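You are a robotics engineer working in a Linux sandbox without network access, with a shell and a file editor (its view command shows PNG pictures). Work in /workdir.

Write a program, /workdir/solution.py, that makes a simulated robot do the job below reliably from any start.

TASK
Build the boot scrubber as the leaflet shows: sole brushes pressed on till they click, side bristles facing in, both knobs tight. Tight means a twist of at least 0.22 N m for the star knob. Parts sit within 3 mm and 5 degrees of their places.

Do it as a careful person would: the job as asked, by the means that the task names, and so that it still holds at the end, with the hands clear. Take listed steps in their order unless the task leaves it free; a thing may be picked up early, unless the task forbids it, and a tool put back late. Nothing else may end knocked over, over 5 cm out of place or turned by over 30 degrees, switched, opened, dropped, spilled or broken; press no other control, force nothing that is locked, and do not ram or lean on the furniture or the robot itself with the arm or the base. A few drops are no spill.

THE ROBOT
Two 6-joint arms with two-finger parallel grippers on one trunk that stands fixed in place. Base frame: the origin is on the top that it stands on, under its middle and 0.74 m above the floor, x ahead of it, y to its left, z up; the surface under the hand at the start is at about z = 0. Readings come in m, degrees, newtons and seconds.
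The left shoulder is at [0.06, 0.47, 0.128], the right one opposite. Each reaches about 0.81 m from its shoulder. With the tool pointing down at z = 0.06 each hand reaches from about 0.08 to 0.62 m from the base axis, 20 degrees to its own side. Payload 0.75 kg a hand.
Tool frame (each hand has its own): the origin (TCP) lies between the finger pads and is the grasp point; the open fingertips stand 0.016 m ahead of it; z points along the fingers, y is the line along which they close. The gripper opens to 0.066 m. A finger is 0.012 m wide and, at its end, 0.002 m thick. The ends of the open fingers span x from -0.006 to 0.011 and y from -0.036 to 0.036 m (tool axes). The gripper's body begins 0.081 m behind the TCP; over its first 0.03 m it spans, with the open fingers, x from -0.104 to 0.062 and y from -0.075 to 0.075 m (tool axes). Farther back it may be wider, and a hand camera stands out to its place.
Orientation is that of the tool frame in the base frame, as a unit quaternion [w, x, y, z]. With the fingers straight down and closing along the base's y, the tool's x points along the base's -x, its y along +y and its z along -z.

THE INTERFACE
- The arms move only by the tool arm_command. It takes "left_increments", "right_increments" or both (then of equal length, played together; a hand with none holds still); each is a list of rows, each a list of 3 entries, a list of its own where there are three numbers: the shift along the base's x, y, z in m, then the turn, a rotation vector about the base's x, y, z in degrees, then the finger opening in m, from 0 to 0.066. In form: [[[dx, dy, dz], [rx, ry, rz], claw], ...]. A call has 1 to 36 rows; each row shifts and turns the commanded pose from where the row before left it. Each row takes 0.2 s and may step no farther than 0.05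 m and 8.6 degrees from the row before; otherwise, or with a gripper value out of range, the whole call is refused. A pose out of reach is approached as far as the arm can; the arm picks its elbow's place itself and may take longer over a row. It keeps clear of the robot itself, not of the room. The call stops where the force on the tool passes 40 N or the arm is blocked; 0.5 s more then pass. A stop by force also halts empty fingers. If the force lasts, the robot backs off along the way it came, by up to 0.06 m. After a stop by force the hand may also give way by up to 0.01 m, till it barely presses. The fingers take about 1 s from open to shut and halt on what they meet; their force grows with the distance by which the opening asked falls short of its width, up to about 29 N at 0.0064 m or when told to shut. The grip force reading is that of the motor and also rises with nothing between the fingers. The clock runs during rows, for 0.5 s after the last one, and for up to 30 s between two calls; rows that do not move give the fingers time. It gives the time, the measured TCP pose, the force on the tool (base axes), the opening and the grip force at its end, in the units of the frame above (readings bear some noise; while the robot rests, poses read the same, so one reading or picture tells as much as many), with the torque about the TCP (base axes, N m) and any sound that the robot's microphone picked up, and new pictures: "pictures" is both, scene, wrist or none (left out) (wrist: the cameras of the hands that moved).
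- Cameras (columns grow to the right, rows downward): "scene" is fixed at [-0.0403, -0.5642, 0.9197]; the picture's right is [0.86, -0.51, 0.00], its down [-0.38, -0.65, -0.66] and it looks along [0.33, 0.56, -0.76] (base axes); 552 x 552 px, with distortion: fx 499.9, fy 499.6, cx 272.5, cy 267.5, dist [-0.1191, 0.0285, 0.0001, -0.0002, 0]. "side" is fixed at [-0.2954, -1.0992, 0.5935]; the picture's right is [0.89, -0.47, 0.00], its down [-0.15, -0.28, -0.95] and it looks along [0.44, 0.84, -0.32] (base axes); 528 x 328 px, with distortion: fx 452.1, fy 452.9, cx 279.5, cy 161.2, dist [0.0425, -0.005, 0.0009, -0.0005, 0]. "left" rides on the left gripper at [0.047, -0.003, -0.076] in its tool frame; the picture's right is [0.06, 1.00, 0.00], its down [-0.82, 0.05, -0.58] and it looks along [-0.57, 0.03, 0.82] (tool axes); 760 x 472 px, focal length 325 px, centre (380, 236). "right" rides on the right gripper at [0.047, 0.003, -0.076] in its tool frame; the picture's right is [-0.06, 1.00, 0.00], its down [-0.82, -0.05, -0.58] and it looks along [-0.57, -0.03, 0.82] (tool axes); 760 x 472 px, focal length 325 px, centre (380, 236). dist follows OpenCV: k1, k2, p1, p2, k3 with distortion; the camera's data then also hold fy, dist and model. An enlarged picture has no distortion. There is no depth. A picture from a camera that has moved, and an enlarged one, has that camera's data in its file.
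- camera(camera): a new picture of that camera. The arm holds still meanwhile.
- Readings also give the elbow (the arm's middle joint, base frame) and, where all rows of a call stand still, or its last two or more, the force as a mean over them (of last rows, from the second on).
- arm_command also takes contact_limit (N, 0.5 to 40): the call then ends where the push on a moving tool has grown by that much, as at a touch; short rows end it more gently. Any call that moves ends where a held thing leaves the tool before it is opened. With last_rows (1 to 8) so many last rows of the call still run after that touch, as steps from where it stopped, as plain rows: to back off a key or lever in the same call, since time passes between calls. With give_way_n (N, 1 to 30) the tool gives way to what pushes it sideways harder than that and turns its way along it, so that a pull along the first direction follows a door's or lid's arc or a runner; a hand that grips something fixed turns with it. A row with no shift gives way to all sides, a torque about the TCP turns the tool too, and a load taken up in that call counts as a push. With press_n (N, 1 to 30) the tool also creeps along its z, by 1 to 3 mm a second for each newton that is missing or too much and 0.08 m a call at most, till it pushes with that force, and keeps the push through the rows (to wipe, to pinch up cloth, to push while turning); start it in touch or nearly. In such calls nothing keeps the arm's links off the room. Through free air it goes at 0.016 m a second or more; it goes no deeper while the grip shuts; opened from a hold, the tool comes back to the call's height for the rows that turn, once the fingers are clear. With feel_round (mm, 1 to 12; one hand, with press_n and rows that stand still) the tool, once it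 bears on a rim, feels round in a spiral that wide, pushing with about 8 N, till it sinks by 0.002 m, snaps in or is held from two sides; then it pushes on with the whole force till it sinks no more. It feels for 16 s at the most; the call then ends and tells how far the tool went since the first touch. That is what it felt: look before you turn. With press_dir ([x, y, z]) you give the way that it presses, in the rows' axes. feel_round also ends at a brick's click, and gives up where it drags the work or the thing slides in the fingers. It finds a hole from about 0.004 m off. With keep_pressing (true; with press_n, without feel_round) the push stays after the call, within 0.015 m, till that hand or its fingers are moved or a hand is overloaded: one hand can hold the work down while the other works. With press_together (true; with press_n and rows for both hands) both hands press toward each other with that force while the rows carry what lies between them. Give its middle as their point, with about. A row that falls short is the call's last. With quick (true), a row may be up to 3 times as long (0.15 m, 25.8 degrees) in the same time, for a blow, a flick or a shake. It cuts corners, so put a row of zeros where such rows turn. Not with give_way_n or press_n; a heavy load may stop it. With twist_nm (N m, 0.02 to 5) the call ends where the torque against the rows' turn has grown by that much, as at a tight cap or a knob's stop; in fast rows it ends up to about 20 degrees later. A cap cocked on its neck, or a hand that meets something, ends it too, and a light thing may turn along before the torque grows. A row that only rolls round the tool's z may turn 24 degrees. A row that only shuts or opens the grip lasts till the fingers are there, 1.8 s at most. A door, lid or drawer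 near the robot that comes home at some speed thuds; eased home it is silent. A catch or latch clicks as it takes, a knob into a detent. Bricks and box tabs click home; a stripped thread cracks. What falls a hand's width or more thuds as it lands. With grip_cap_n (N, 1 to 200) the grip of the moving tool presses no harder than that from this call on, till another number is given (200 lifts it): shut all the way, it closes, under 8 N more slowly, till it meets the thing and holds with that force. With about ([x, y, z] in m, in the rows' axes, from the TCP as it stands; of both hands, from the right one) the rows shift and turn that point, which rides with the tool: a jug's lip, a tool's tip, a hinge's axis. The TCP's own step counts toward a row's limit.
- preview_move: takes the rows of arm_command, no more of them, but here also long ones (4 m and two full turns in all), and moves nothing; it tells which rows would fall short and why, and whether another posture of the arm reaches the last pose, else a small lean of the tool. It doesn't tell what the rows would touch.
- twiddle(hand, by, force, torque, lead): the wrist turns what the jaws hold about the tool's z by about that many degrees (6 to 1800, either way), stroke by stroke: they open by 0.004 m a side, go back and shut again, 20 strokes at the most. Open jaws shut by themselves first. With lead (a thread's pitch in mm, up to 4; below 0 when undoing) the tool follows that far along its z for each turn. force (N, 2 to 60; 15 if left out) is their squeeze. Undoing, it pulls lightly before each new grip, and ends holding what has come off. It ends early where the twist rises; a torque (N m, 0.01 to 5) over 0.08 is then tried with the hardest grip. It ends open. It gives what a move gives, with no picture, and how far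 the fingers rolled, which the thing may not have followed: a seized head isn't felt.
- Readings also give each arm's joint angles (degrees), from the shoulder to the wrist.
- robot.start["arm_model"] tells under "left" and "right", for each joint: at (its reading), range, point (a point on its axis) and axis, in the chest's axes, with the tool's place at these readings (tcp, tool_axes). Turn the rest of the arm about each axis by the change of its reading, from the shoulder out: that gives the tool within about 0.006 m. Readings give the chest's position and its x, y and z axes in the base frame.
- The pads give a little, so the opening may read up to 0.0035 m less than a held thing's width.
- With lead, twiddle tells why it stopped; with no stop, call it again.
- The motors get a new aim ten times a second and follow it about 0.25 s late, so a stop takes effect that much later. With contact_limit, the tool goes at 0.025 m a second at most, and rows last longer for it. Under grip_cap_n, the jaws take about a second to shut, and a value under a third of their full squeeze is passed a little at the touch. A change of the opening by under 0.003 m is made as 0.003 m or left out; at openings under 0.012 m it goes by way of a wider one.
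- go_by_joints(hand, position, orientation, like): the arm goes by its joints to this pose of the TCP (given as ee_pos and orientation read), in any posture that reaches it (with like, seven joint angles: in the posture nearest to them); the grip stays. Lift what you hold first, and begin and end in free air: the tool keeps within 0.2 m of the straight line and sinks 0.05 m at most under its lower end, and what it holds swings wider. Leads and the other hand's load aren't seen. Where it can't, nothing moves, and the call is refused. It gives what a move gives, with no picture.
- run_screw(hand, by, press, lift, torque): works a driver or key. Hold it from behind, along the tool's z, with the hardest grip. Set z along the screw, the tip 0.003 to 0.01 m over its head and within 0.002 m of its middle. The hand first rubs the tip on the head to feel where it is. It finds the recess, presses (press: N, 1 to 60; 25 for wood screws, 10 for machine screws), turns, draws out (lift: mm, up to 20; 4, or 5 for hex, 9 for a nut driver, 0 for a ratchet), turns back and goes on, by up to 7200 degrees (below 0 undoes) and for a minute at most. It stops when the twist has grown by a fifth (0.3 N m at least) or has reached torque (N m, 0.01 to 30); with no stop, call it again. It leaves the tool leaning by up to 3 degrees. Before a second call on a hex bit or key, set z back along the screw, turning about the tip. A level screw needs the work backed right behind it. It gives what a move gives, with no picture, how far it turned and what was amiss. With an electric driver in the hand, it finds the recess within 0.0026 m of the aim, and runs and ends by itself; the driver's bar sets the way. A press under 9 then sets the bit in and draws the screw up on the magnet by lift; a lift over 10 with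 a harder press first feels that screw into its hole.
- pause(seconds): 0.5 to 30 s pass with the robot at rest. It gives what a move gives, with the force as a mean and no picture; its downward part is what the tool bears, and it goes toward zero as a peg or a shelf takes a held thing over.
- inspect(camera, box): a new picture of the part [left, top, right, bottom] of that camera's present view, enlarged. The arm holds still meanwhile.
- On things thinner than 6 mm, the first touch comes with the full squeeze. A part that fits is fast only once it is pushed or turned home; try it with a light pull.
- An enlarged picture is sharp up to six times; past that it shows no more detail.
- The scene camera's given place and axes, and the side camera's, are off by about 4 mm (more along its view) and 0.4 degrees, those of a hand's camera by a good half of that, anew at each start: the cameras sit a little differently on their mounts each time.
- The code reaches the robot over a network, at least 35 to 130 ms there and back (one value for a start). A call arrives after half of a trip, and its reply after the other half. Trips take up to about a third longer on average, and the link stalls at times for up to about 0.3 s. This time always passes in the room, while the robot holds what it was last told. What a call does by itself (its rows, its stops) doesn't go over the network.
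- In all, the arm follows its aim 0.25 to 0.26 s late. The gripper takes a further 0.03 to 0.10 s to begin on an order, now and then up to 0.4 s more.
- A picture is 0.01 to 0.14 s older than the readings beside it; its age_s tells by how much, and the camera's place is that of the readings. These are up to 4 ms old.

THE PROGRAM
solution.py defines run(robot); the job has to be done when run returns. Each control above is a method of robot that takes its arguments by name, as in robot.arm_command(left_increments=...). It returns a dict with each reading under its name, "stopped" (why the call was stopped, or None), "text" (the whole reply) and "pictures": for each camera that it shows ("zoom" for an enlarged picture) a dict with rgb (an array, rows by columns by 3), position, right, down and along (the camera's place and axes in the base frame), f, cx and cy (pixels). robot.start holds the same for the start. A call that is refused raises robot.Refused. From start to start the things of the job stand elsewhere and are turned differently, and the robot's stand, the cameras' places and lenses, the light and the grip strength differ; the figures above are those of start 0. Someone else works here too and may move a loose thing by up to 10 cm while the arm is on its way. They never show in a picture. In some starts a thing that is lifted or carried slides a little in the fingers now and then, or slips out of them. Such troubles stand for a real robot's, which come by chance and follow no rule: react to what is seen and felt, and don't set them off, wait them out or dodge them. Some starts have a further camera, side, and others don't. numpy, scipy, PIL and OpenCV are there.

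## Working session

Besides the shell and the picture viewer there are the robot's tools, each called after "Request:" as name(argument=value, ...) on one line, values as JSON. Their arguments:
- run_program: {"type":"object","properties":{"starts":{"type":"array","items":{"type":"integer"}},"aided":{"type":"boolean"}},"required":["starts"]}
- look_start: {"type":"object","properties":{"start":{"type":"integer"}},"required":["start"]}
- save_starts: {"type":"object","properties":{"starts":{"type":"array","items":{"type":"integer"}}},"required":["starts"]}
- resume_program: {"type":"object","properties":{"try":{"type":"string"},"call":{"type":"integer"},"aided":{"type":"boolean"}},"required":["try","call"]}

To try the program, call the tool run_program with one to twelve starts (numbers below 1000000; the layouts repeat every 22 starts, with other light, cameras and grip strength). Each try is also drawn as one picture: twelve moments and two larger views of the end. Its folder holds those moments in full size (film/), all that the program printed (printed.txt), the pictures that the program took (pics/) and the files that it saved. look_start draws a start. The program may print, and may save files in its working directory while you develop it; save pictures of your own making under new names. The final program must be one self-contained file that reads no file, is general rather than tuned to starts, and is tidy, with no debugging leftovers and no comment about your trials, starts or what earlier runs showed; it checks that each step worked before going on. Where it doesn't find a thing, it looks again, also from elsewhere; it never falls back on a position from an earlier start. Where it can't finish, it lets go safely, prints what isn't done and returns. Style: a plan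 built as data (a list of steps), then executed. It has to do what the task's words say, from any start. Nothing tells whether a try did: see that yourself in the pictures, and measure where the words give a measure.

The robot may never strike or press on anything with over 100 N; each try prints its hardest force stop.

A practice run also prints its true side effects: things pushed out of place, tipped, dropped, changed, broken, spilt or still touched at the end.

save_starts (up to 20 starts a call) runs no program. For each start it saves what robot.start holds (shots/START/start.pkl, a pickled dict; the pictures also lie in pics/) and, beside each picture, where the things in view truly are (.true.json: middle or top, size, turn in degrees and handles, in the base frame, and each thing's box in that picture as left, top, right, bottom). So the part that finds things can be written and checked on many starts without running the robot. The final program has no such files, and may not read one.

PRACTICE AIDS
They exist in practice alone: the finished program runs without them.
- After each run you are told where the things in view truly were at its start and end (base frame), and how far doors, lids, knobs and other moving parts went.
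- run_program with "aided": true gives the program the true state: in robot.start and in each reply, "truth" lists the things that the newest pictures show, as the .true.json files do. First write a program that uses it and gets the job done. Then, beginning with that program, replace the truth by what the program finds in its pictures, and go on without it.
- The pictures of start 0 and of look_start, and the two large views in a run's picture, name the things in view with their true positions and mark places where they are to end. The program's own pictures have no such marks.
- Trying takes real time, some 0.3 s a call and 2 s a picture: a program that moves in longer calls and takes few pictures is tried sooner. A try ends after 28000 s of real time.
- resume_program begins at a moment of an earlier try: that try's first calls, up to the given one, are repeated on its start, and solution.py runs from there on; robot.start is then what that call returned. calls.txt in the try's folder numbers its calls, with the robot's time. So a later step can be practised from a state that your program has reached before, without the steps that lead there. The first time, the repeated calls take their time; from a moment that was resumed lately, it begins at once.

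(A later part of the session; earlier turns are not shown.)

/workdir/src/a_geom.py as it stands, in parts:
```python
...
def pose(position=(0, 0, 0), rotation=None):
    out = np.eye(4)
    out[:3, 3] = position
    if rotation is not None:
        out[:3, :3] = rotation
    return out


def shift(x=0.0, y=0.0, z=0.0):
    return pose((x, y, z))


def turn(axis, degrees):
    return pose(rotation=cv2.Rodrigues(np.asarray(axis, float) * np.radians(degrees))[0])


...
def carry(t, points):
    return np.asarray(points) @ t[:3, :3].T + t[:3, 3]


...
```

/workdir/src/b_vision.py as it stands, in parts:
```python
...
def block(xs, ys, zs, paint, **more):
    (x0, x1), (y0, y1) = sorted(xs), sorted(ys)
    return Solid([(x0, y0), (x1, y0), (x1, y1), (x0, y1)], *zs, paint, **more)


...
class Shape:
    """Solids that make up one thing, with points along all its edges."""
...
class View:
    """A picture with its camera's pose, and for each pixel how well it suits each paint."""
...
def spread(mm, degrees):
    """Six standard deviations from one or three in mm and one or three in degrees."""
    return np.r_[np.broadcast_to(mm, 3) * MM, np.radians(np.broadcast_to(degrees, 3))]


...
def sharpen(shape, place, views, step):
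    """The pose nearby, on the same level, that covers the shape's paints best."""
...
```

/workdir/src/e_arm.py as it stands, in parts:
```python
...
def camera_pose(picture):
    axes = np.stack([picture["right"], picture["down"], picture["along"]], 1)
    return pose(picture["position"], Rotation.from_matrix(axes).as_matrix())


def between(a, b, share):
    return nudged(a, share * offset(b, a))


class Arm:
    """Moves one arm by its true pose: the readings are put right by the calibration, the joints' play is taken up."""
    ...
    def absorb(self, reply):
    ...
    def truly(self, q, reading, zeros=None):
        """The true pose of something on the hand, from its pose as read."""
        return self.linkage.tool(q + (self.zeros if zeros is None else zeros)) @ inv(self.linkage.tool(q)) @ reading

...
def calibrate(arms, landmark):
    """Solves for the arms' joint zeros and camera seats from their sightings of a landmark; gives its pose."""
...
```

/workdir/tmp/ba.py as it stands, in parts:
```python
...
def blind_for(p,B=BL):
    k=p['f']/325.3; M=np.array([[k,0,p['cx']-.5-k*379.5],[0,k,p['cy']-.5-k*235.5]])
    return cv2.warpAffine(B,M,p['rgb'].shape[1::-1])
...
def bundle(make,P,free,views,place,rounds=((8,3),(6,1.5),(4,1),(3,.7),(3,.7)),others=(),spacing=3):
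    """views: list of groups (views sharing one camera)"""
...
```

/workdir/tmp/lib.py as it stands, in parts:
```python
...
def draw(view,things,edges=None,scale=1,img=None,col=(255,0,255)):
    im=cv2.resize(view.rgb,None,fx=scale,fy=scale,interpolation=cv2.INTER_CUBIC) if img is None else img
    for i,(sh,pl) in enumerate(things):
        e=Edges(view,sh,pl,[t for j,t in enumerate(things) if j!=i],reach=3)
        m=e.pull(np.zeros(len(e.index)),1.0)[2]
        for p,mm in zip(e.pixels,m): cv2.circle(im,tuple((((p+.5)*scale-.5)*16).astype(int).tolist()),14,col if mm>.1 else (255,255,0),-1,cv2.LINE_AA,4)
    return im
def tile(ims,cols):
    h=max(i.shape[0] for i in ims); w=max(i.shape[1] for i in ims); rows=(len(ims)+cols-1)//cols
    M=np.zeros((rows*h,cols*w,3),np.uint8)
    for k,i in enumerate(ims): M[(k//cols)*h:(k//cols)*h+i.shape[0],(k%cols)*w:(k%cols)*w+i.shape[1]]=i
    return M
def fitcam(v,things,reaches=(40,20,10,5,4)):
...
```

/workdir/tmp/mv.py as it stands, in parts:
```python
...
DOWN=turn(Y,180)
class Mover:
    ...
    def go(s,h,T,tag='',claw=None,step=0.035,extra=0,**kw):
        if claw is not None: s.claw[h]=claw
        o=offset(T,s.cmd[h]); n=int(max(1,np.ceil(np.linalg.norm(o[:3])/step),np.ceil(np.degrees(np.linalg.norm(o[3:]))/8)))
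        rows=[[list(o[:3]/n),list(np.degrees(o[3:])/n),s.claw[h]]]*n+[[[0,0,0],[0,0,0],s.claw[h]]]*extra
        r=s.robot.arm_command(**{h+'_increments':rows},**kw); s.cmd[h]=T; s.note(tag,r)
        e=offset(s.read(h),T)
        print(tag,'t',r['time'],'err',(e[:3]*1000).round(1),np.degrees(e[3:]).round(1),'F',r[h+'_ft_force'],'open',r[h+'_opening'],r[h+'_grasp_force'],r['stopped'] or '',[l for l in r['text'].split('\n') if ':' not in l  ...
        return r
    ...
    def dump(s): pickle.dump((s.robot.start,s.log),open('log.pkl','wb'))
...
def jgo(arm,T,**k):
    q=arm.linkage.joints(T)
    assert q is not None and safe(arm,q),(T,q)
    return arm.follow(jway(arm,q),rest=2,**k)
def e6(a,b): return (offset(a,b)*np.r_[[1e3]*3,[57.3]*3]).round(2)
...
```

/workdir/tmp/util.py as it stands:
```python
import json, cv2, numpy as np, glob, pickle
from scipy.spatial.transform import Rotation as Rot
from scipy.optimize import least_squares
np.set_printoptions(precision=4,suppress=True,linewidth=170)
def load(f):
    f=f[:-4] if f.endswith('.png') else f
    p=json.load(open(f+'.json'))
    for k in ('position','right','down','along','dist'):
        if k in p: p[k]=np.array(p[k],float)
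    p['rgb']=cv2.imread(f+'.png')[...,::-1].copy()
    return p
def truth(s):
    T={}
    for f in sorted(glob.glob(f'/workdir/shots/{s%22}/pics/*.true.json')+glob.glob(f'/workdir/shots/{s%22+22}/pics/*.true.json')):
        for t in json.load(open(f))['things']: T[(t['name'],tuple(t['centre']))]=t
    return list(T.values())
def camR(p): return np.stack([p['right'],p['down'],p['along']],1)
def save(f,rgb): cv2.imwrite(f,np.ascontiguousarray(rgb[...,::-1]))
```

Request:
run_program(starts=[3,9], aided=true)

```text
start 3: the program ran to its end; ended at 186 s after 116 calls; force stops 0; side effects: none; picture: runs/007_start3/film.png
truly, at the start (base frame, m): scrubber frame middle [0.279, 0.106, 0.061], turned -88.0 degrees; mud bar middle [0.466, 0.134, 0.038], turned -74.0 degrees; blue side brush middle [0.338, -0.109, 0.033], turned -78.0 degrees; blue side brush middle [0.356, -0.195, 0.033], turned -78.0 degrees; black sole brush middle [0.326, 0.371, 0.025], turned -113.0 degrees; yellow sole brush middle [0.317, 0.287, 0.031], turned -92.0 degrees; black sole brush middle [0.361, 0.497, 0.021], turned 89.0 degrees; star knob middle [0.506, 0.386, 0.016], turned -92.0 degrees; star knob middle [0.474, 0.335, 0.023], turned -16.0 degrees; sole brush board middle [0.359, 0.349, 0.004], turned -92.0 degrees; yellow glove cap middle [0.4, -0.385, 0.036], turned -90.0 degrees; blower unit middle [0.316, -0.6, 0.043], turned -90.0 degrees; blue filter cover middle [0.26, -0.348, 0.022], turned -90.0 degrees; orange boot nozzle middle [0.383, -0.311, 0.048], turned -90.0 degrees; short tube middle [0.475, -0.385, 0.052], turned -90.0 degrees; long tube middle [0.475, -0.311, 0.082], turned -90.0 degrees
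truly, at the end (base frame, m): scrubber frame middle [0.279, 0.106, 0.061], turned -88.0 degrees; mud bar middle [0.466, 0.134, 0.038], turned -74.0 degrees; blue side brush middle [0.338, -0.109, 0.033], turned -78.0 degrees; blue side brush middle [0.356, -0.195, 0.033], turned -78.0 degrees; black sole brush middle [0.326, 0.371, 0.025], turned -113.0 degrees; yellow sole brush middle [0.317, 0.287, 0.031], turned -92.0 degrees; black sole brush middle [0.361, 0.497, 0.021], turned 89.0 degrees; star knob middle [0.506, 0.386, 0.016], turned -92.0 degrees; star knob middle [0.474, 0.335, 0.023], turned -16.0 degrees; bar holder middle [0.466, 0.134, 0.011], turned -74.0 degrees; blue filter cover middle [0.26, -0.348, 0.022], turned -90.0 degrees; orange boot nozzle middle [0.383, -0.311, 0.048], turned -90.0 degrees; sole brush board middle [0.359, 0.349, 0.004], turned -92.0 degrees; yellow glove cap middle [0.4, -0.385, 0.036], turned -90.0 degrees; side brush board middle [0.347, -0.152, 0.015], turned -78.0 degrees; long tube middle [0.475, -0.311, 0.082], turned -90.0 degrees

start 9: the program ran to its end; ended at 190 s after 118 calls; force stops 0; side effects: none; picture: runs/007_start9/film.png
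truly, at the start (base frame, m): scrubber frame middle [0.213, 0.099, 0.061], turned -9.0 degrees; mud bar middle [0.452, 0.075, 0.038], turned -60.0 degrees; blue side brush middle [0.368, -0.08, 0.033], turned -98.0 degrees; blue side brush middle [0.219, -0.198, 0.033], turned 64.0 degrees; black sole brush middle [0.29, 0.355, 0.031], turned -90.0 degrees; yellow sole brush middle [0.29, 0.291, 0.031], turned -90.0 degrees; black sole brush middle [0.338, 0.478, 0.022], turned 64.0 degrees; star knob middle [0.183, 0.489, 0.015], turned 16.0 degrees; star knob middle [0.494, 0.307, 0.015], turned 131.0 degrees; yellow glove cap middle [0.4, -0.385, 0.036], turned -90.0 degrees; short tube middle [0.475, -0.385, 0.052], turned -90.0 degrees; long tube middle [0.475, -0.311, 0.082], turned -90.0 degrees; orange boot nozzle middle [0.383, -0.311, 0.048], turned -90.0 degrees; blower unit middle [0.316, -0.6, 0.043], turned -90.0 degrees; cover board middle [0.36, -0.348, 0.012], turned -90.0 degrees; sole brush board middle [0.33, 0.355, 0.004], turned -90.0 degrees
truly, at the end (base frame, m): scrubber frame middle [0.213, 0.099, 0.061], turned -9.0 degrees; mud bar middle [0.452, 0.075, 0.038], turned -60.0 degrees; blue side brush middle [0.368, -0.08, 0.033], turned -98.0 degrees; blue side brush middle [0.219, -0.198, 0.033], turned 64.0 degrees; black sole brush middle [0.29, 0.355, 0.031], turned -90.0 degrees; yellow sole brush middle [0.29, 0.291, 0.031], turned -90.0 degrees; black sole brush middle [0.338, 0.478, 0.022], turned 64.0 degrees; star knob middle [0.183, 0.489, 0.015], turned 16.0 degrees; star knob middle [0.494, 0.307, 0.015], turned 131.0 degrees; blue filter cover middle [0.26, -0.348, 0.022], turned -90.0 degrees; side brush board middle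 [0.288, -0.133, 0.015], turned -88.0 degrees; orange boot nozzle middle [0.383, -0.311, 0.048], turned -90.0 degrees; bar holder middle [0.452, 0.075, 0.011], turned -60.0 degrees; yellow glove cap middle [0.4, -0.385, 0.036], turned -90.0 degrees; long tube middle [0.475, -0.311, 0.082], turned -90.0 degrees; cover board middle [0.36, -0.348, 0.012], turned -90.0 degrees
```

```bash
cd /workdir; head -38 runs/007_start3/dbg.txt | cut -c1-170; head -3 runs/007_start9/dbg.txt; python3 - <<'E'
import sys; sys.path.insert(0,'tmp')
from lib import *
out=pickle.load(open('runs/007_start3/grip.pkl','rb'))
print([(o[0],o[5].shape) for o in out])
save('tmp/m1.png',cv2.resize(tile([o[5] for o in out],4),None,fx=.65,fy=.65,interpolation=cv2.INTER_AREA))
for s in range(40):
  for f in glob.glob(f'shots/{s}/pics/*.true.json'):
    for t in json.load(open(f))['things']:
        if t['name'] in('side brush board','bar holder') and s<6: print(s,t['name'],t['size'],t['foot_top_z'])
E
```

```text
left [ 0.   -0.05 -0.04  1.37  0.16 -0.39] [ 1.65 -0.41  1.37 -0.01  0.03  0.01] [0.14 0.12 0.14 0.07 0.04 0.09]
right [ 0.28  0.35 -0.29 -0.95  0.74  0.49] [ 0.08  0.09  0.08 -0.21  0.03  0.02] [0.07 0.28 0.11 0.05 0.06 0.11]
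frame vs truth [-1.09 -0.87  0.27  0.03  0.08  0.21]
0 [-2.34 -0.7   3.4  -0.6  -0.17 -0.09] [ 0.31 -0.06  3.97  0.55 -5.06  0.42] [ 0.46  0.27  0.53 -0.57 -0.81  0.5 ]
0 [ 1.52  1.81  1.27 -0.12 -0.24 -0.11] [-0.55  1.03  2.13 -0.36 -2.82 -0.48] [ 0.28  0.57  0.42 -1.05 -0.76  0.59]
0 [-1.68 -1.28 -1.3   0.11  0.23 -0.1 ] [ 0.59  0.5  -0.09  0.24  0.07  0.53] [ 0.5   0.37 -0.19 -0.57 -0.57  0.75]
0 [ 0.82  0.42 -1.32  0.24  0.05 -0.1 ] [-0.36  0.04 -0.04 -0.24 -0.   -0.3 ] [ 0.09 -1.07 -0.15 -1.06 -0.57  0.61]
0 [-0.98 -0.97 -1.01  0.09  0.07 -0.1 ] [ 0.31 -0.09  0.05  0.12 -0.07  0.28] [ 0.36 -1.22 -0.2  -0.46 -0.51  0.79]
0 [ 0.32  0.22 -0.61  0.09  0.07  0.38] [-0.29 -0.04 -0.03 -0.    0.07  0.2 ] [-0.07 -1.32 -0.17 -0.46 -0.52  0.17]
0 [-0.98 -0.68  1.49 -0.17  0.02 -0.11] [ 0.19 -0.27 -0.09  0.12  0.13 -0.33] [ 0.3  -1.16 -0.08 -0.58 -0.65  0.18]
1 [1.5  0.3  1.05 0.06 0.38 0.26] [-0.38  0.85  2.7   0.95 -2.32 -0.35] [-0.07  0.42 -0.39 -0.15  0.36 -0.17]
1 [-0.5  -1.29 -0.5   0.42 -0.13 -0.32] [ 0.54  0.06  3.06 -0.62 -3.13 -0.04] [ 0.16 -1.18  0.18 -0.4  -0.07 -0.13]
1 [-0.69  0.88 -6.76  0.39  0.44  0.28] [-0.32 -0.11  1.38  0.48 -0.96  0.26] [-0.3  -1.47 -0.63  0.06  0.46 -0.05]
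1 [-0.09  0.69 -4.48  0.45  0.12 -0.37] [ 0.08 -0.03 -0.39 -0.3   0.27 -0.55] [ 0.18 -1.73 -1.66 -0.37  0.91 -0.02]
1 [-0.88 -2.11  0.76 -0.31  0.23  0.19] [ 0.05 -0.08 -0.87  0.53  0.4   0.58] [ 0.13 -1.91 -1.22 -0.14  0.77  0.04]
1 [ 1.81  0.7   2.1  -0.04 -0.38  0.09] [-0.18 -0.29  0.22 -0.65 -0.06 -0.25] [-0.27 -1.8  -0.4  -0.45  0.49 -0.27]
1 [-1.79 -0.71 -0.45 -0.16  0.26 -0.22] [ 0.2   0.02  0.45  0.59 -0.2  -0.14] [ 0.13 -0.52 -0.63 -0.15  0.61 -0.13]
2 [-1.18  0.25 -0.98  0.08  0.3   0.13] [ 0.04  0.02  5.31  0.52 -4.83  0.16] [ 0.12 -0.6  -0.32  0.    0.4   0.03]
2 [-0.06  1.06  2.17  0.03 -0.32 -0.16] [ 0.03 -0.09  2.42 -0.48 -2.72 -0.22] [ 0.08 -0.24 -0.46 -0.32  0.35 -0.19]
2 [ 0.75  0.65  2.21 -0.38 -0.12  0.1 ] [-0.22  0.01 -0.02  0.41 -0.21 -0.01] [-0.25  0.1  -1.18  0.16  0.5   0.2 ]
2 [ 0.14  0.36  2.39 -0.17 -0.22  0.1 ] [ 0.17  0.05 -0.12 -0.2   0.18  0.19] [ 0.26  0.4  -1.18 -0.36  0.67  0.1 ]
2 [-1.46 -0.54  2.5  -0.12 -0.11 -0.06] [ 0.2   0.03 -0.07  0.05  0.14  0.04] [ 0.06  0.65 -1.1   0.26  0.53 -0.33]
2 [ 0.55  0.94  0.41 -0.13  0.14 -0.16] [-0.4   0.14  0.19  0.21 -0.18 -0.51] [-0.24  0.78 -0.62  0.05  0.35  0.05]
2 [-1.06 -0.24 -0.71  0.19 -0.01 -0.05] [ 0.37  0.16 -0.03 -0.31  0.05  0.51] [ 0.09  0.74 -1.29 -0.43  0.3   0.21]
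3 [-0.02  0.92 -1.81 -0.04  0.17 -0.06] [-0.36 -0.08  5.46  0.18 -5.7  -0.77] [-0.45 -0.03  0.02 -0.01 -0.03 -0.35]
3 [ 0.12  0.98  4.33 -0.34 -0.7  -0.16] [ 0.37 -0.01  1.76 -0.7  -2.39  0.43] [-0.15  0.71 -0.01 -0.09 -0.15 -0.22]
3 [ 0.14  0.51 -0.19 -0.19  0.37  0.26] [-0.5   0.67  0.1   0.94 -0.18 -0.32] [-0.36  0.79 -0.11  0.08 -0.08 -0.38]
3 [-0.07  0.46 -0.25  0.12 -0.3  -0.25] [ 0.46 -0.    0.02 -0.76 -0.01  0.15] [-0.03  0.86 -0.85 -0.18  0.2  -0.08]
3 [-0.26  0.13 -0.5   0.02  0.26  0.16] [-0.27  0.14 -0.12  0.58  0.12 -0.01] [-0.42  0.8  -0.87  0.18  0.16 -0.07]
3 [ 0.33  0.15 -0.33  0.12 -0.05 -0.1 ] [ 0.1   0.01 -0.05 -0.33 -0.   -0.07] [ 0.09 -0.48 -0.83 -0.32 -0.08  0.  ]
3 [-0.56 -0.85  0.68 -0.13 -0.04 -0.1 ] [ 0.14 -0.1  -0.08  0.11 -0.05  0.11] [-0.06 -0.45 -0.74  0.26 -0.07 -0.03]
4 [ 0.19  0.26  1.56  0.33 -0.24 -0.69] [ 0.57  0.86  3.4  -1.1  -3.82 -0.46] [ 0.18  0.81 -0.   -0.64 -0.14  0.12]
4 [ 0.38  0.82 -0.87 -0.19  0.36  0.36] [-0.51  0.59  2.69  0.8  -3.4   0.36] [ 0.03  0.84 -0.21 -0.46  0.01  0.51]
4 [-0.04  0.18 -1.84  0.35 -0.25 -0.12] [ 0.56  0.19 -0.04 -0.83 -0.01  0.28] [ 0.31  0.65 -0.98 -0.65  0.37  0.31]
4 [-0.03 -0.36  0.21  0.06  0.3  -0.05] [-0.3   0.02 -0.42  0.64  0.45 -0.39] [-0.1  -0.72 -0.72 -0.27  0.07  0.2 ]
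4 [ 0.56 -0.14 -0.72  0.25 -0.02  0.04] [ 0.1   0.06  0.1  -0.38 -0.17  0.29] [ 0.38 -0.96  0.04 -0.72 -0.25  0.41]
4 [-1.53 -0.36 -1.48 -0.02  0.37 -0.28] [ 0.04 -0.15  0.33  0.49 -0.21 -0.4 ] [ 0.34 -1.05 -0.14 -0.46 -0.15  0.42]
4 [ 1.46  1.06  0.18  0.1  -0.19  0.36] [-0.22 -0.13 -0.16 -0.55  0.1   0.56] [ 0.01 -1.01 -0.76 -0.84  0.04  0.47]
left [ 0.05 -0.18  0.02 -1.18  0.76  1.69] [-0.13  0.86 -0.83  0.05  0.18  0.11] [0.16 0.14 0.12 0.06 0.1  0.04]
right [ 0.96  0.31 -0.08 -2.18  0.4   0.2 ] [-0.28  1.22  1.92  0.07 -0.12 -0.08] [0.14 0.13 0.19 0.05 0.09 0.11]
frame vs truth [-4.72  1.28 -0.25  0.06  0.05 -0.24]
[(0.066, (472, 760, 3)), (0.066, (472, 760, 3)), (0.0341, (472, 760, 3)), (0.0341, (472, 760, 3)), (0.0341, (472, 760, 3)), (0.0341, (472, 760, 3)), (0.0341, (472, 760, 3)), (0.0341, (472, 760, 3)), (0.0, (472, 760, 3)), (0.0, (472, 760, 3))]
```

View /workdir/tmp/m1.png

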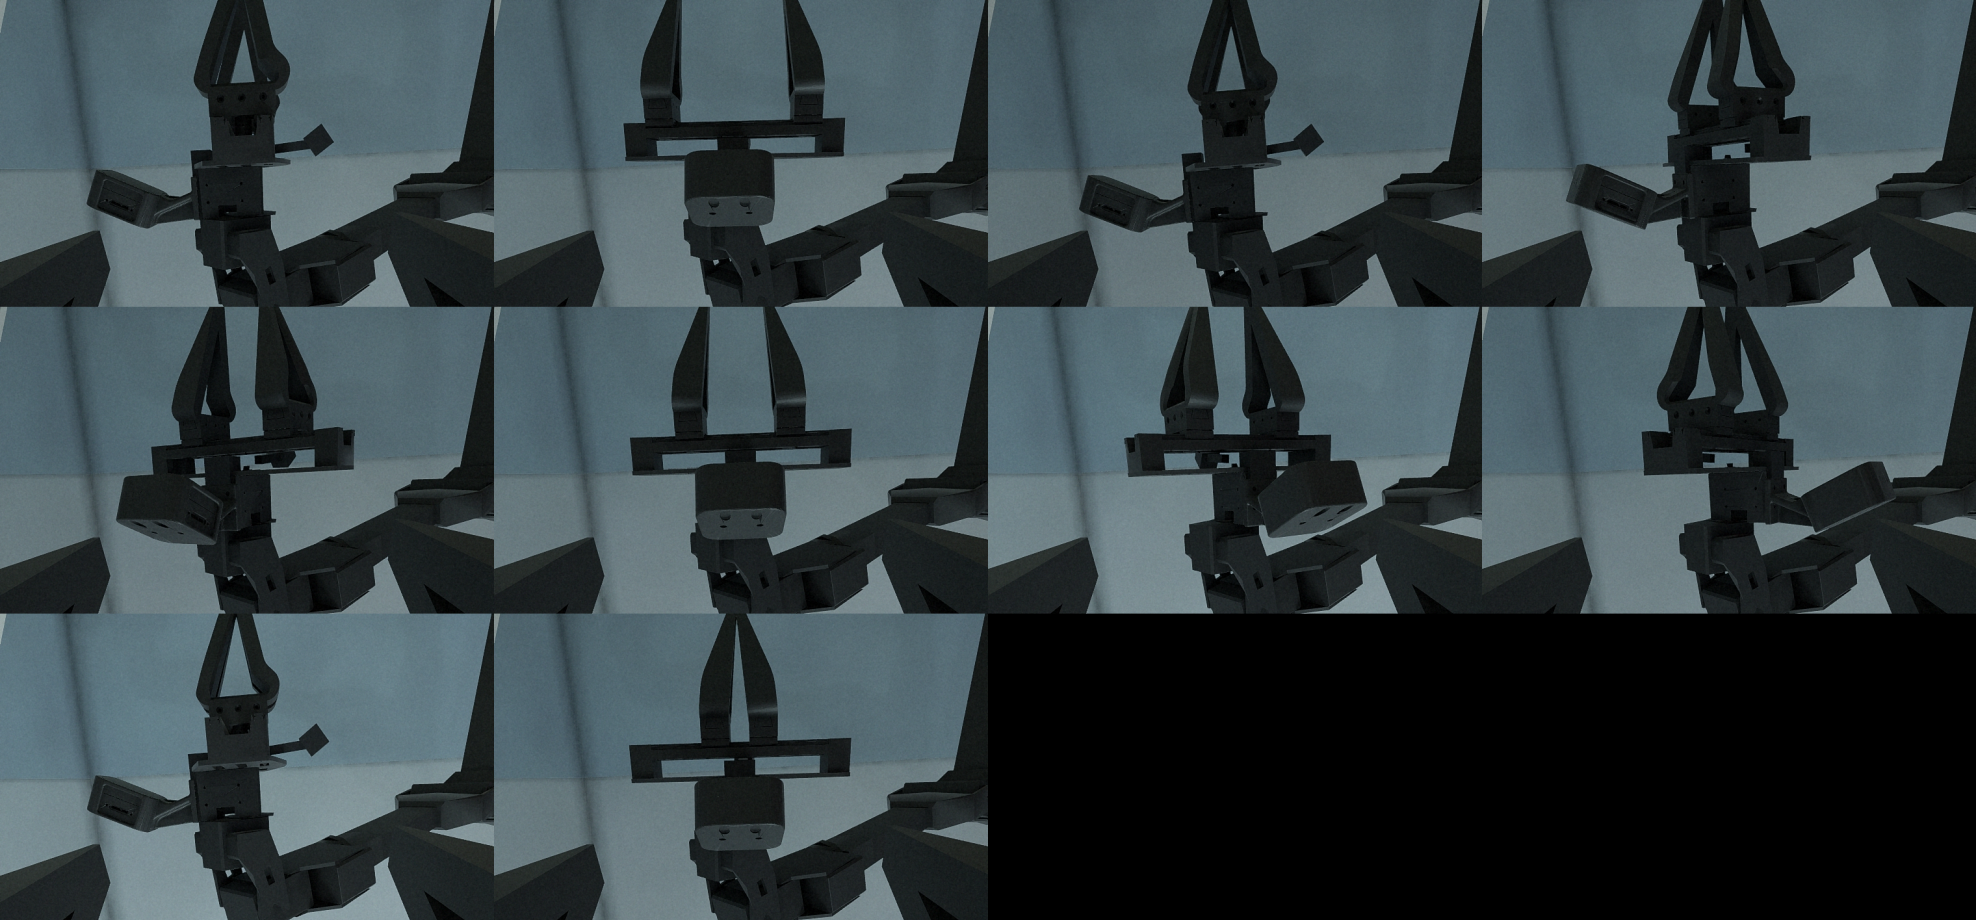

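```bash
cd /workdir; cat > tmp/t9.py <<'E'
from lib import *
import pickle
ims=[]
for st in (3,9):
  out=pickle.load(open(f'/workdir/runs/007_start{st}/grip.pkl','rb'))
  # carve
  if st==3: outs=[out]
  else: outs.append(out)
xs=np.arange(-120,71,1.);ys=np.arange(-90,91,1.);zs=np.arange(-200,21,1.)
G=np.stack(np.meshgrid(xs,ys,zs,indexing='ij'),-1).reshape(-1,3).astype(np.float32)*1e-3
occ=np.ones(len(G),bool)
for out in outs:
  for op,T,C,f,c,rgb in out[2:8]:
    g=cv2.GaussianBlur(rgb[...,1].astype(np.float32),(0,0),1); bg=np.median(g[:200,:80]); m=(g<.72*bg).astype(np.uint8)
    m=cv2.morphologyEx(m,cv2.MORPH_CLOSE,np.ones((5,5)))
    idx=np.flatnonzero(occ); L=carry(inv(C)@T,G[idx]); px=np.rint(f*L[:,:2]/L[:,2:]+c).astype(int)
    ins=(px[:,0]>=0)&(px[:,0]<760)&(px[:,1]>=0)&(px[:,1]<472)
    occ[idx[ins]]=m[px[ins,1],px[ins,0]]>0
O=occ.reshape(len(xs),len(ys),len(zs))
for z in (16,10,5,0,-5,-10,-15,-20,-25,-30,-40,-50,-55,-60,-65,-70,-75,-78,-81,-85,-90,-95,-100,-105,-110,-120,-130,-140):
    S=O[:,:,int(z+200)]; P=S[:,ys>0]
    if not S.any(): continue
    X_=xs[P.any(1)]; Y_=ys[ys>0][P.any(0)]; Yn=ys[ys<0][S[:,ys<0].any(0)]
    print(z,'x',X_.min(),X_.max(),'y',Y_.min(),Y_.max(),Yn.max(),Yn.min())
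def pic(A,us):
    im=cv2.resize((255-A.T*150).astype(np.uint8),None,fx=3,fy=3,interpolation=0); im=cv2.cvtColor(im,cv2.COLOR_GRAY2RGB)
    for u in us[us%20==0]: k=int((u-us[0])*3+1); im[:,k]=(255,0,0) if u==0 else (0,160,255); cv2.putText(im,str(int(u)),(k+2,12),0,.4,(0,0,0))
    for z in zs[zs%20==0]: k=int((z-zs[0])*3+1); im[k]=(255,0,0) if z==0 else (0,160,255); cv2.putText(im,str(int(z)),(2,k-2),0,.4,(0,0,0))
    return im
save('m1.png',tile([pic(O.any(1),xs),pic(O.any(0),ys)],2))
for st in (3,9):
    rec=pickle.load(open(f'/workdir/runs/007_start{st}/rec.pkl','rb'))
    da=np.array([r[4]-r[2] for r in rec]); dq=np.array([r[3]-r[1] for r in rec])
    for j in (0,3): print(j,' '.join('%.2f>%.2f'%(a,b) for a,b in zip(da[:21,j],dq[:21,j])))
E
cd tmp; python3 t9.py
```

```text
16 x -120.0 14.0 y 1.0 33.0 -1.0 -90.0
10 x -120.0 13.0 y 1.0 26.0 -1.0 -83.0
5 x -120.0 13.0 y 1.0 26.0 -1.0 -64.0
0 x -120.0 13.0 y 1.0 27.0 -1.0 -33.0
-5 x -114.0 16.0 y 1.0 29.0 -1.0 -29.0
-10 x -13.0 18.0 y 19.0 31.0 -3.0 -32.0
-15 x -15.0 20.0 y 19.0 33.0 -20.0 -34.0
-20 x -17.0 21.0 y 20.0 36.0 -20.0 -37.0
-25 x -20.0 23.0 y 20.0 37.0 -20.0 -39.0
-30 x -22.0 23.0 y 21.0 40.0 -21.0 -40.0
-40 x -26.0 28.0 y 21.0 45.0 -21.0 -43.0
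-50 x -26.0 26.0 y 23.0 43.0 -22.0 -43.0
-55 x -25.0 23.0 y 24.0 48.0 -23.0 -46.0
-60 x -23.0 22.0 y 23.0 47.0 -23.0 -45.0
-65 x -24.0 22.0 y 24.0 47.0 -24.0 -45.0
-70 x -24.0 22.0 y 24.0 47.0 -24.0 -47.0
-75 x -24.0 60.0 y 1.0 78.0 -1.0 -76.0
-78 x -26.0 62.0 y 1.0 78.0 -1.0 -76.0
-81 x -26.0 59.0 y 1.0 78.0 -1.0 -76.0
-85 x -40.0 58.0 y 1.0 78.0 -1.0 -76.0
-90 x -39.0 51.0 y 1.0 78.0 -1.0 -76.0
-95 x -40.0 32.0 y 1.0 78.0 -1.0 -76.0
-100 x -108.0 10.0 y 1.0 31.0 -1.0 -25.0
-105 x -110.0 10.0 y 1.0 30.0 -1.0 -25.0
-110 x -112.0 9.0 y 1.0 31.0 -1.0 -25.0
-120 x -106.0 9.0 y 1.0 31.0 -1.0 -25.0
-130 x -84.0 13.0 y 1.0 33.0 -1.0 -25.0
-140 x -29.0 16.0 y 1.0 38.0 -1.0 -90.0
0 0.55>0.31 -0.73>-0.55 0.81>0.59 -0.78>-0.36 0.58>0.31 -0.72>-0.29 0.56>0.19 -0.61>-0.38 0.77>0.54 -0.77>-0.32 0.55>0.08 0.00>0.05 -0.58>-0.18 0.60>0.20 0.00>0.04 0.00>0.03 -0.55>-0.22 0.67>0.17 0.00>0.20 -0.69>-0.40 0.70>0.37
3 0.91>0.55 -0.85>-0.36 0.72>0.24 -0.72>-0.24 0.72>0.12 0.00>-0.00 0.00>0.12 1.28>0.95 -0.87>-0.62 0.95>0.48 -0.73>-0.30 0.76>0.53 -0.97>-0.65 0.89>0.59 0.93>0.52 -0.80>-0.48 0.88>0.41 -0.73>-0.20 0.68>0.05 0.00>0.21 -0.79>-0.31
0 -0.75>-0.33 0.59>0.23 -0.65>-0.20 0.55>0.05 0.00>0.10 -0.60>-0.34 0.73>0.43 0.53>0.40 -0.85>-0.64 0.79>0.50 -0.71>-0.38 0.67>0.30 -0.63>-0.43 0.80>0.47 -0.60>-0.16 0.56>0.22 -0.66>-0.32 0.66>0.37 -0.71>-0.34 0.62>0.15 0.00>0.08
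3 1.20>0.83 -0.82>-0.41 0.79>0.41 -0.82>-0.49 0.87>0.49 -0.82>-0.49 0.87>0.72 1.41>1.17 -0.96>-0.56 0.80>0.36 -0.76>-0.56 1.00>0.98 -1.17>-0.93 0.96>0.88 1.21>0.87 -0.87>-0.81 1.15>1.04 -1.10>-1.00 1.10>0.81 -0.91>-0.52 0.81>0.81
```

View /workdir/tmp/m1.png

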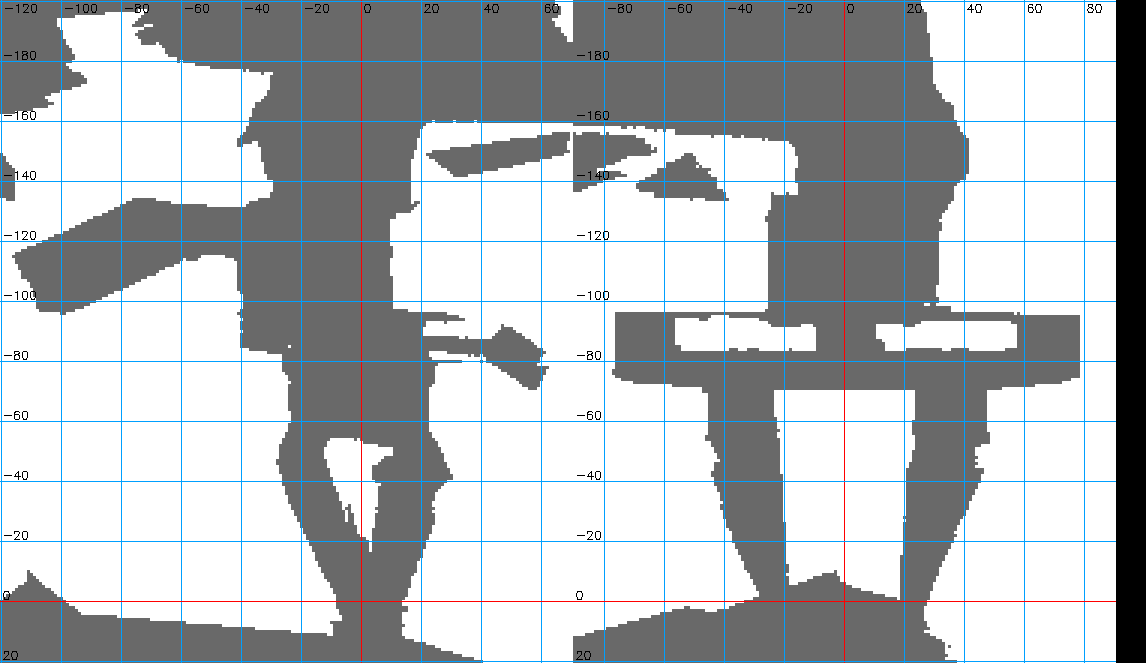

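```bash
cd /workdir; cat > solution.py <<'E'
import sys; sys.path.insert(0,'/workdir/tmp')
from mv import *
import lib
def run(robot):
    L,R=Arm(robot,'left'),Arm(robot,'right'); c=np.array([.28,.11,0]); rec={}
    for name,play,gain,rest in (('a',[.12,.4,.22,.1,.05,.1],1,1),('b',[.12,.4,.22,.1,.05,.1],.7,1),('c',[.12,.4,.22,.1,.05,.1],1,4),('d',[0,.3,.1,0,0,0],1,1),('e',[.06,.2,.1,.05,0,.05],1,4)):
        lib.PLAY[:]=play; rng=np.random.default_rng(1); E=[]
        for k in range(8):
            T=pose(c+[rng.uniform(-.08,.08),rng.uniform(-.1,.1),.15])@turn(Z,rng.uniform(-120,0))@DOWN
            jgo(L,shift(z=.04)@T,claw=.066); e=[]
            for i,dz in enumerate((.015,0,0,0,0,0,0,-.004,-.008)):
                G=shift(z=dz)@T
                L.go(G if not 2<=i<7 else between(L.tool,G,gain),pace=.01,rest=rest); e.append(e6(L.tool,G))
            E.append(e)
        rec[name]=np.array(E)
    pickle.dump(rec,open('rec.pkl','wb'))
E
```

```text
(no output)
```

Request:
run_program(starts=[3,9,15])

```text
start 3: the program ran to its end; ended at 570 s after 400 calls; force stops 0; side effects: none; picture: runs/008_start3/film.png
truly, at the start (base frame, m): scrubber frame middle [0.279, 0.106, 0.061], turned -88.0 degrees; mud bar middle [0.466, 0.134, 0.038], turned -74.0 degrees; blue side brush middle [0.338, -0.109, 0.033], turned -78.0 degrees; blue side brush middle [0.356, -0.195, 0.033], turned -78.0 degrees; black sole brush middle [0.326, 0.371, 0.025], turned -113.0 degrees; yellow sole brush middle [0.317, 0.287, 0.031], turned -92.0 degrees; black sole brush middle [0.361, 0.497, 0.021], turned 89.0 degrees; star knob middle [0.506, 0.386, 0.016], turned -92.0 degrees; star knob middle [0.474, 0.335, 0.023], turned -16.0 degrees;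 sole brush board middle [0.359, 0.349, 0.004], turned -92.0 degrees; yellow glove cap middle [0.4, -0.385, 0.036], turned -90.0 degrees; blower unit middle [0.316, -0.6, 0.043], turned -90.0 degrees; blue filter cover middle [0.26, -0.348, 0.022], turned -90.0 degrees; orange boot nozzle middle [0.383, -0.311, 0.048], turned -90.0 degrees; short tube middle [0.475, -0.385, 0.052], turned -90.0 degrees; long tube middle [0.475, -0.311, 0.082], turned -90.0 degrees
truly, at the end (base frame, m): scrubber frame middle [0.279, 0.106, 0.061], turned -88.0 degrees; mud bar middle [0.466, 0.134, 0.038], turned -74.0 degrees; blue side brush middle [0.338, -0.109, 0.033], turned -78.0 degrees; blue side brush middle [0.356, -0.195, 0.033], turned -78.0 degrees; black sole brush middle [0.326, 0.371, 0.025], turned -113.0 degrees; yellow sole brush middle [0.317, 0.287, 0.031], turned -92.0 degrees; black sole brush middle [0.361, 0.497, 0.021], turned 89.0 degrees; star knob middle [0.506, 0.386, 0.016], turned -92.0 degrees; star knob middle [0.474, 0.335, 0.023], turned -16.0 degrees; bar holder middle [0.466, 0.134, 0.011], turned -74.0 degrees; sole brush board middle [0.359, 0.349, 0.004], turned -92.0 degrees; side brush board middle [0.347, -0.152, 0.015], turned -78.0 degrees; yellow glove cap middle [0.4, -0.385, 0.036], turned -90.0 degrees; blower unit middle [0.316, -0.6, 0.043], turned -90.0 degrees; blue filter cover middle [0.26, -0.348, 0.022], turned -90.0 degrees; orange boot nozzle middle [0.383, -0.311, 0.048], turned -90.0 degrees

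start 9: the program ran to its end; ended at 564 s after 400 calls; force stops 0; side effects: none; picture: runs/008_start9/film.png
truly, at the start (base frame, m): scrubber frame middle [0.213, 0.099, 0.061], turned -9.0 degrees; mud bar middle [0.452, 0.075, 0.038], turned -60.0 degrees; blue side brush middle [0.368, -0.08, 0.033], turned -98.0 degrees; blue side brush middle [0.219, -0.198, 0.033], turned 64.0 degrees; black sole brush middle [0.29, 0.355, 0.031], turned -90.0 degrees; yellow sole brush middle [0.29, 0.291, 0.031], turned -90.0 degrees; black sole brush middle [0.338, 0.478, 0.022], turned 64.0 degrees; star knob middle [0.183, 0.489, 0.015], turned 16.0 degrees; star knob middle [0.494, 0.307, 0.015], turned 131.0 degrees; yellow glove cap middle [0.4, -0.385, 0.036], turned -90.0 degrees; short tube middle [0.475, -0.385, 0.052], turned -90.0 degrees; long tube middle [0.475, -0.311, 0.082], turned -90.0 degrees; orange boot nozzle middle [0.383, -0.311, 0.048], turned -90.0 degrees; blower unit middle [0.316, -0.6, 0.043], turned -90.0 degrees; cover board middle [0.36, -0.348, 0.012], turned -90.0 degrees; sole brush board middle [0.33, 0.355, 0.004], turned -90.0 degrees
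truly, at the end (base frame, m): scrubber frame middle [0.213, 0.099, 0.061], turned -9.0 degrees; mud bar middle [0.452, 0.075, 0.038], turned -60.0 degrees; blue side brush middle [0.368, -0.08, 0.033], turned -98.0 degrees; blue side brush middle [0.219, -0.198, 0.033], turned 64.0 degrees; black sole brush middle [0.29, 0.355, 0.031], turned -90.0 degrees; yellow sole brush middle [0.29, 0.291, 0.031], turned -90.0 degrees; black sole brush middle [0.338, 0.478, 0.022], turned 64.0 degrees; star knob middle [0.183, 0.489, 0.015], turned 16.0 degrees; star knob middle [0.494, 0.307, 0.015], turned 131.0 degrees; bar holder middle [0.452, 0.075, 0.011], turned -60.0 degrees; yellow glove cap middle [0.4, -0.385, 0.036], turned -90.0 degrees; short tube middle [0.475, -0.385, 0.052], turned -90.0 degrees; side brush board middle [0.288, -0.133, 0.015], turned -88.0 degrees; long tube middle [0.475, -0.311, 0.082], turned -90.0 degrees; sole brush board middle [0.33, 0.355, 0.004], turned -90.0 degrees; orange boot nozzle middle [0.383, -0.311, 0.048], turned -90.0 degrees

start 15: the program ran to its end; ended at 588 s after 400 calls; force stops 0; side effects: none; picture: runs/008_start15/film.png
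truly, at the start (base frame, m): scrubber frame middle [0.269, 0.097, 0.061], turned 0.0 degrees; mud bar middle [0.451, 0.108, 0.038], turned -78.0 degrees; blue side brush middle [0.394, -0.09, 0.033], turned -89.0 degrees; blue side brush middle [0.395, -0.178, 0.033], turned -89.0 degrees; black sole brush middle [0.288, 0.494, 0.017], turned -113.0 degrees; yellow sole brush middle [0.513, 0.424, 0.017], turned -31.0 degrees; black sole brush middle [0.255, 0.389, 0.031], turned -87.0 degrees; star knob middle [0.199, 0.322, 0.023], turned -144.0 degrees; star knob middle [0.49, 0.284, 0.015], turned -69.0 degrees; yellow glove cap middle [0.4, -0.385, 0.036], turned -90.0 degrees; blower unit middle [0.316, -0.6, 0.043], turned -90.0 degrees; blue filter cover middle [0.26, -0.348, 0.022], turned -90.0 degrees; sole brush board middle [0.299, 0.328, 0.004], turned -87.0 degrees; orange boot nozzle middle [0.383, -0.311, 0.048], turned -90.0 degrees; short tube middle [0.475, -0.385, 0.052], turned -90.0 degrees; long tube middle [0.475, -0.311, 0.082], turned -90.0 degrees
truly, at the end (base frame, m): scrubber frame middle [0.269, 0.097, 0.061], turned 0.0 degrees; mud bar middle [0.451, 0.108, 0.038], turned -78.0 degrees; blue side brush middle [0.394, -0.09, 0.033], turned -89.0 degrees; blue side brush middle [0.395, -0.178, 0.033], turned -89.0 degrees; black sole brush middle [0.288, 0.494, 0.017], turned -113.0 degrees; yellow sole brush middle [0.513, 0.424, 0.017], turned -31.0 degrees; black sole brush middle [0.255, 0.389, 0.031], turned -87.0 degrees; star knob middle [0.199, 0.322, 0.023], turned -144.0 degrees; star knob middle [0.49, 0.284, 0.015], turned -69.0 degrees; bar holder middle [0.451, 0.108, 0.011], turned -78.0 degrees; sole brush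 board middle [0.299, 0.328, 0.004], turned -87.0 degrees; side brush board middle [0.394, -0.134, 0.015], turned -89.0 degrees; yellow glove cap middle [0.4, -0.385, 0.036], turned -90.0 degrees; blower unit middle [0.316, -0.6, 0.043], turned -90.0 degrees; blue filter cover middle [0.26, -0.348, 0.022], turned -90.0 degrees; orange boot nozzle middle [0.383, -0.311, 0.048], turned -90.0 degrees
```

```bash
cd /workdir; python3 - <<'E'
import pickle,glob,numpy as np
np.set_printoptions(precision=2,suppress=True,linewidth=170)
R=[pickle.load(open(f,'rb')) for f in glob.glob('runs/008_*/rec.pkl')]
for n in R[0]:
    E=np.concatenate([r[n] for r in R]); xy=np.hypot(E[...,0],E[...,1])
    print(n,'xy',np.median(xy,0),'max',xy.max(0)); print('   z',np.median(abs(E[...,2]),0),'yaw',np.median(abs(E[...,5]),0),'first<.5',np.mean((xy[:,1:7]<.5).any(1)))
E
```

```text
a xy [1.23 0.72 0.56 0.47 0.62 0.58 0.54 0.51 0.56] max [2.34 1.99 1.82 1.48 1.41 1.62 1.57 2.26 2.96]
   z [1.   1.9  1.6  1.5  0.95 0.9  0.65 1.55 0.95] yaw [0.12 0.12 0.12 0.11 0.1  0.12 0.07 0.11 0.07] first<.5 0.9583333333333334
b xy [1.3  0.74 0.6  0.49 0.53 0.48 0.4  0.81 0.67] max [2.79 1.92 1.57 1.13 1.96 1.39 1.43 1.62 1.36]
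   z [1.55 3.   2.2  1.4  1.15 0.9  0.9  1.2  0.75] yaw [0.15 0.2  0.14 0.07 0.07 0.1  0.08 0.05 0.08] first<.5 0.9166666666666666
c xy [1.04 0.85 0.64 0.41 0.49 0.55 0.5  0.62 0.56] max [3.39 2.3  1.58 1.31 1.36 1.26 1.35 1.5  1.16]
   z [1.25 2.35 1.75 1.55 0.9  0.6  0.55 1.2  0.8 ] yaw [0.16 0.1  0.1  0.11 0.12 0.12 0.1  0.14 0.14] first<.5 1.0
d xy [1.86 0.95 0.74 0.8  0.64 0.8  0.79 1.21 0.74] max [3.54 2.49 1.82 1.82 1.44 1.87 2.05 2.45 1.78]
   z [1.1  2.75 2.05 1.8  1.6  0.9  0.7  2.3  1.1 ] yaw [0.16 0.17 0.14 0.12 0.07 0.07 0.07 0.11 0.12] first<.5 0.7083333333333334
e xy [1.34 0.93 0.52 0.44 0.54 0.6  0.59 0.92 0.5 ] max [3.88 2.08 1.96 1.59 1.73 1.75 1.25 2.67 1.37]
   z [1.35 3.05 2.4  1.55 1.   0.9  0.7  2.2  0.95] yaw [0.14 0.17 0.11 0.1  0.11 0.11 0.09 0.11 0.1 ] first<.5 0.9166666666666666
```

```bash
cd /workdir; sed -i 's/^SAG, PLAY = .*/PLAY = np.array([0.12, 0.5, 0.22, 0.1, 0.05, 0.1])/' src/e_arm.py; cat > tmp/t10.py <<'E'
from ba import *
class Fake: pass
s,log=pickle.load(open('/workdir/runs/005_start2/log.pkl','rb')); r=Fake(); r.start=s
L,R=Arm(r,'left'),Arm(r,'right'); F=shift(0.318,0.105,0)@turn(Z,-92)
BL2=cv2.dilate(BL,np.ones((5,5)))
def vw(arm,i):
    arm.absorb(log[i][1]); p=log[i][1]['pictures'][arm.side]; z=log[i+1][1]['pictures']['zoom']
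    cam=arm.truly(arm.q,camera_pose(z))@arm.mount
    return [View(p,cam,arm.white,BL2),View(z,cam,arm.white,blind_for(z,BL2))]
for i in range(0,22,2):
    v=vw(L,i)[0]; v.slack=(.01,.001); g=F
    for step in (.03,.012): g,_=sharpen(FRAME,g,[v],step)
    f=Fit(FRAME,g,[v],(20,5),reaches=(24,12,6,4))
    if f.quality>.5:
        L.sightings.append((L.q,L.reading@L.lens,inv(f.cameras[0])@f.place,np.linalg.cholesky(np.linalg.inv(f.covariance+np.diag(spread(.4,.15)**2))).T)); F=calibrate([L],F)
print(L.zeros)
def sole(paint):
    def make(P):
        g=type('o',(),P)
        return [block((-g.w,g.w),(-75,75),(0,g.h),WOOD),block((-g.bx,g.bx),(-g.by,g.by),(g.h,g.top),paint,ragged=.6)]
    return make
def start(sh,g,V):
    vs=[v[0] for v in V]
    for step in (.03,.012): g,_=sharpen(sh,g,vs,step)
    f=Fit(sh,g,vs,(5,3),reaches=(12,6,4)); print('q',f.quality,f.place[:3,3],Rotation.from_matrix(f.place[:3,:3]).as_euler('ZYX',degrees=True))
    for v,c in zip(V,f.cameras):
        for w in v: w.camera=c
    return f.place
ims=[]
P=dict(w=17,h=18,bx=16,by=74,top=45); V=[vw(L,i) for i in (23,25,27)]; sh=Shape(sole(BLACK)(P))
c=[shift(.524,.44,.017)@turn(Z,a)@turn(Y,91)@shift(z=-.0225) for a in (87,267)]
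g=max(c,key=lambda g:sharpen(sh,g,[v[0] for v in V],.03)[1]); g=start(sh,g,V)
for it in range(2): sh=bundle(sole(BLACK),P,['w','h','bx','by','top'],V,g)
ims.append(draw(V[2][1],[(sh,g)]))
V=[vw(L,i) for i in (36,38,40,42)]; sh=Shape(sole(YELLOW)(P)); g=start(sh,shift(.25,.276,.008)@turn(Z,-90),V)
for it in range(2): sh=bundle(sole(YELLOW),P,['bx','by','top'],V,g)
ims.append(draw(V[2][1],[(sh,g)]))
def side(P):
    g=type('o',(),P)
    return [block((-g.w0,g.w1),(-75,75),(-g.h,g.h),WOOD),block((g.w1,g.top),(-g.by,g.by),(-g.bz,g.bz),BLUE,ragged=.6),rod(0,0,g.r,(-g.h-.3,g.h+.3),BLACK)]
P=dict(w0=11,w1=11,h=25,top=43,by=73,bz=23,r=5); V=[vw(R,i) for i in (53,55,57,59,61,63)]; sh=Shape(side(P))
g=shift(.197,-.193,.033)@turn(Z,-83+180)@shift(-.016); g2=shift(.186,-.106,.033)@turn(Z,-83+180)@shift(-.016)
for v in V:
    print(fitcam(v[0],[(sh,g),(sh,g2)])[0],end=' '); v[1].camera=v[0].camera
for it in range(2): sh=bundle(side,P,['w0','w1','h','top','by','bz','r'],V,g,others=[(sh,g2)])
ims.append(draw(V[2][1],[(sh,g),(sh,g2)]))
ims.append(vw(L,30)[1].rgb*2)
save('m1.png',tile(ims,2))
pickle.dump(([vw(L,i) for i in (30,32,34)],[vw(L,i) for i in (44,46,48,50)]),open('kv.pkl','wb'))
E
cd tmp; python3 t10.py
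```

```text
[-0.0032  0.2364 -0.2729 -2.9027  1.149   0.4148]
q 0.9658816975736666 [0.5207 0.426  0.0152] [-94.0559  86.0232 177.9771]
match 0.88 w=15.65(0.70) h=17.73(0.11) bx=14.90(0.66) by=72.92(0.15) top=44.98(0.22)
match 0.97 w=14.66(0.58) h=17.99(0.10) bx=13.93(0.57) by=72.74(0.14) top=45.29(0.20)
q 0.695639894188941 [0.2501 0.286  0.0053] [-89.6313   7.8425  -0.21  ]
match 0.68 bx=12.98(0.04) by=70.58(0.18) top=45.61(0.24)
match 0.79 bx=12.21(0.04) by=69.32(0.19) top=49.46(0.30)
0.8925925925925926 0.8683788121990369 0.8630705394190872 0.8403193612774451 0.7868852459016393 0.8720379146919431 match 0.84 w0=10.99(0.11) w1=10.86(0.11) h=24.88(0.40) top=42.27(0.12) by=72.52(0.08) bz=21.35(0.36) r=4.58(0.09)
match 0.84 w0=10.98(0.11) w1=10.86(0.11) h=24.86(0.40) top=42.29(0.12) by=72.52(0.08) bz=21.33(0.36) r=4.59(0.09)
```

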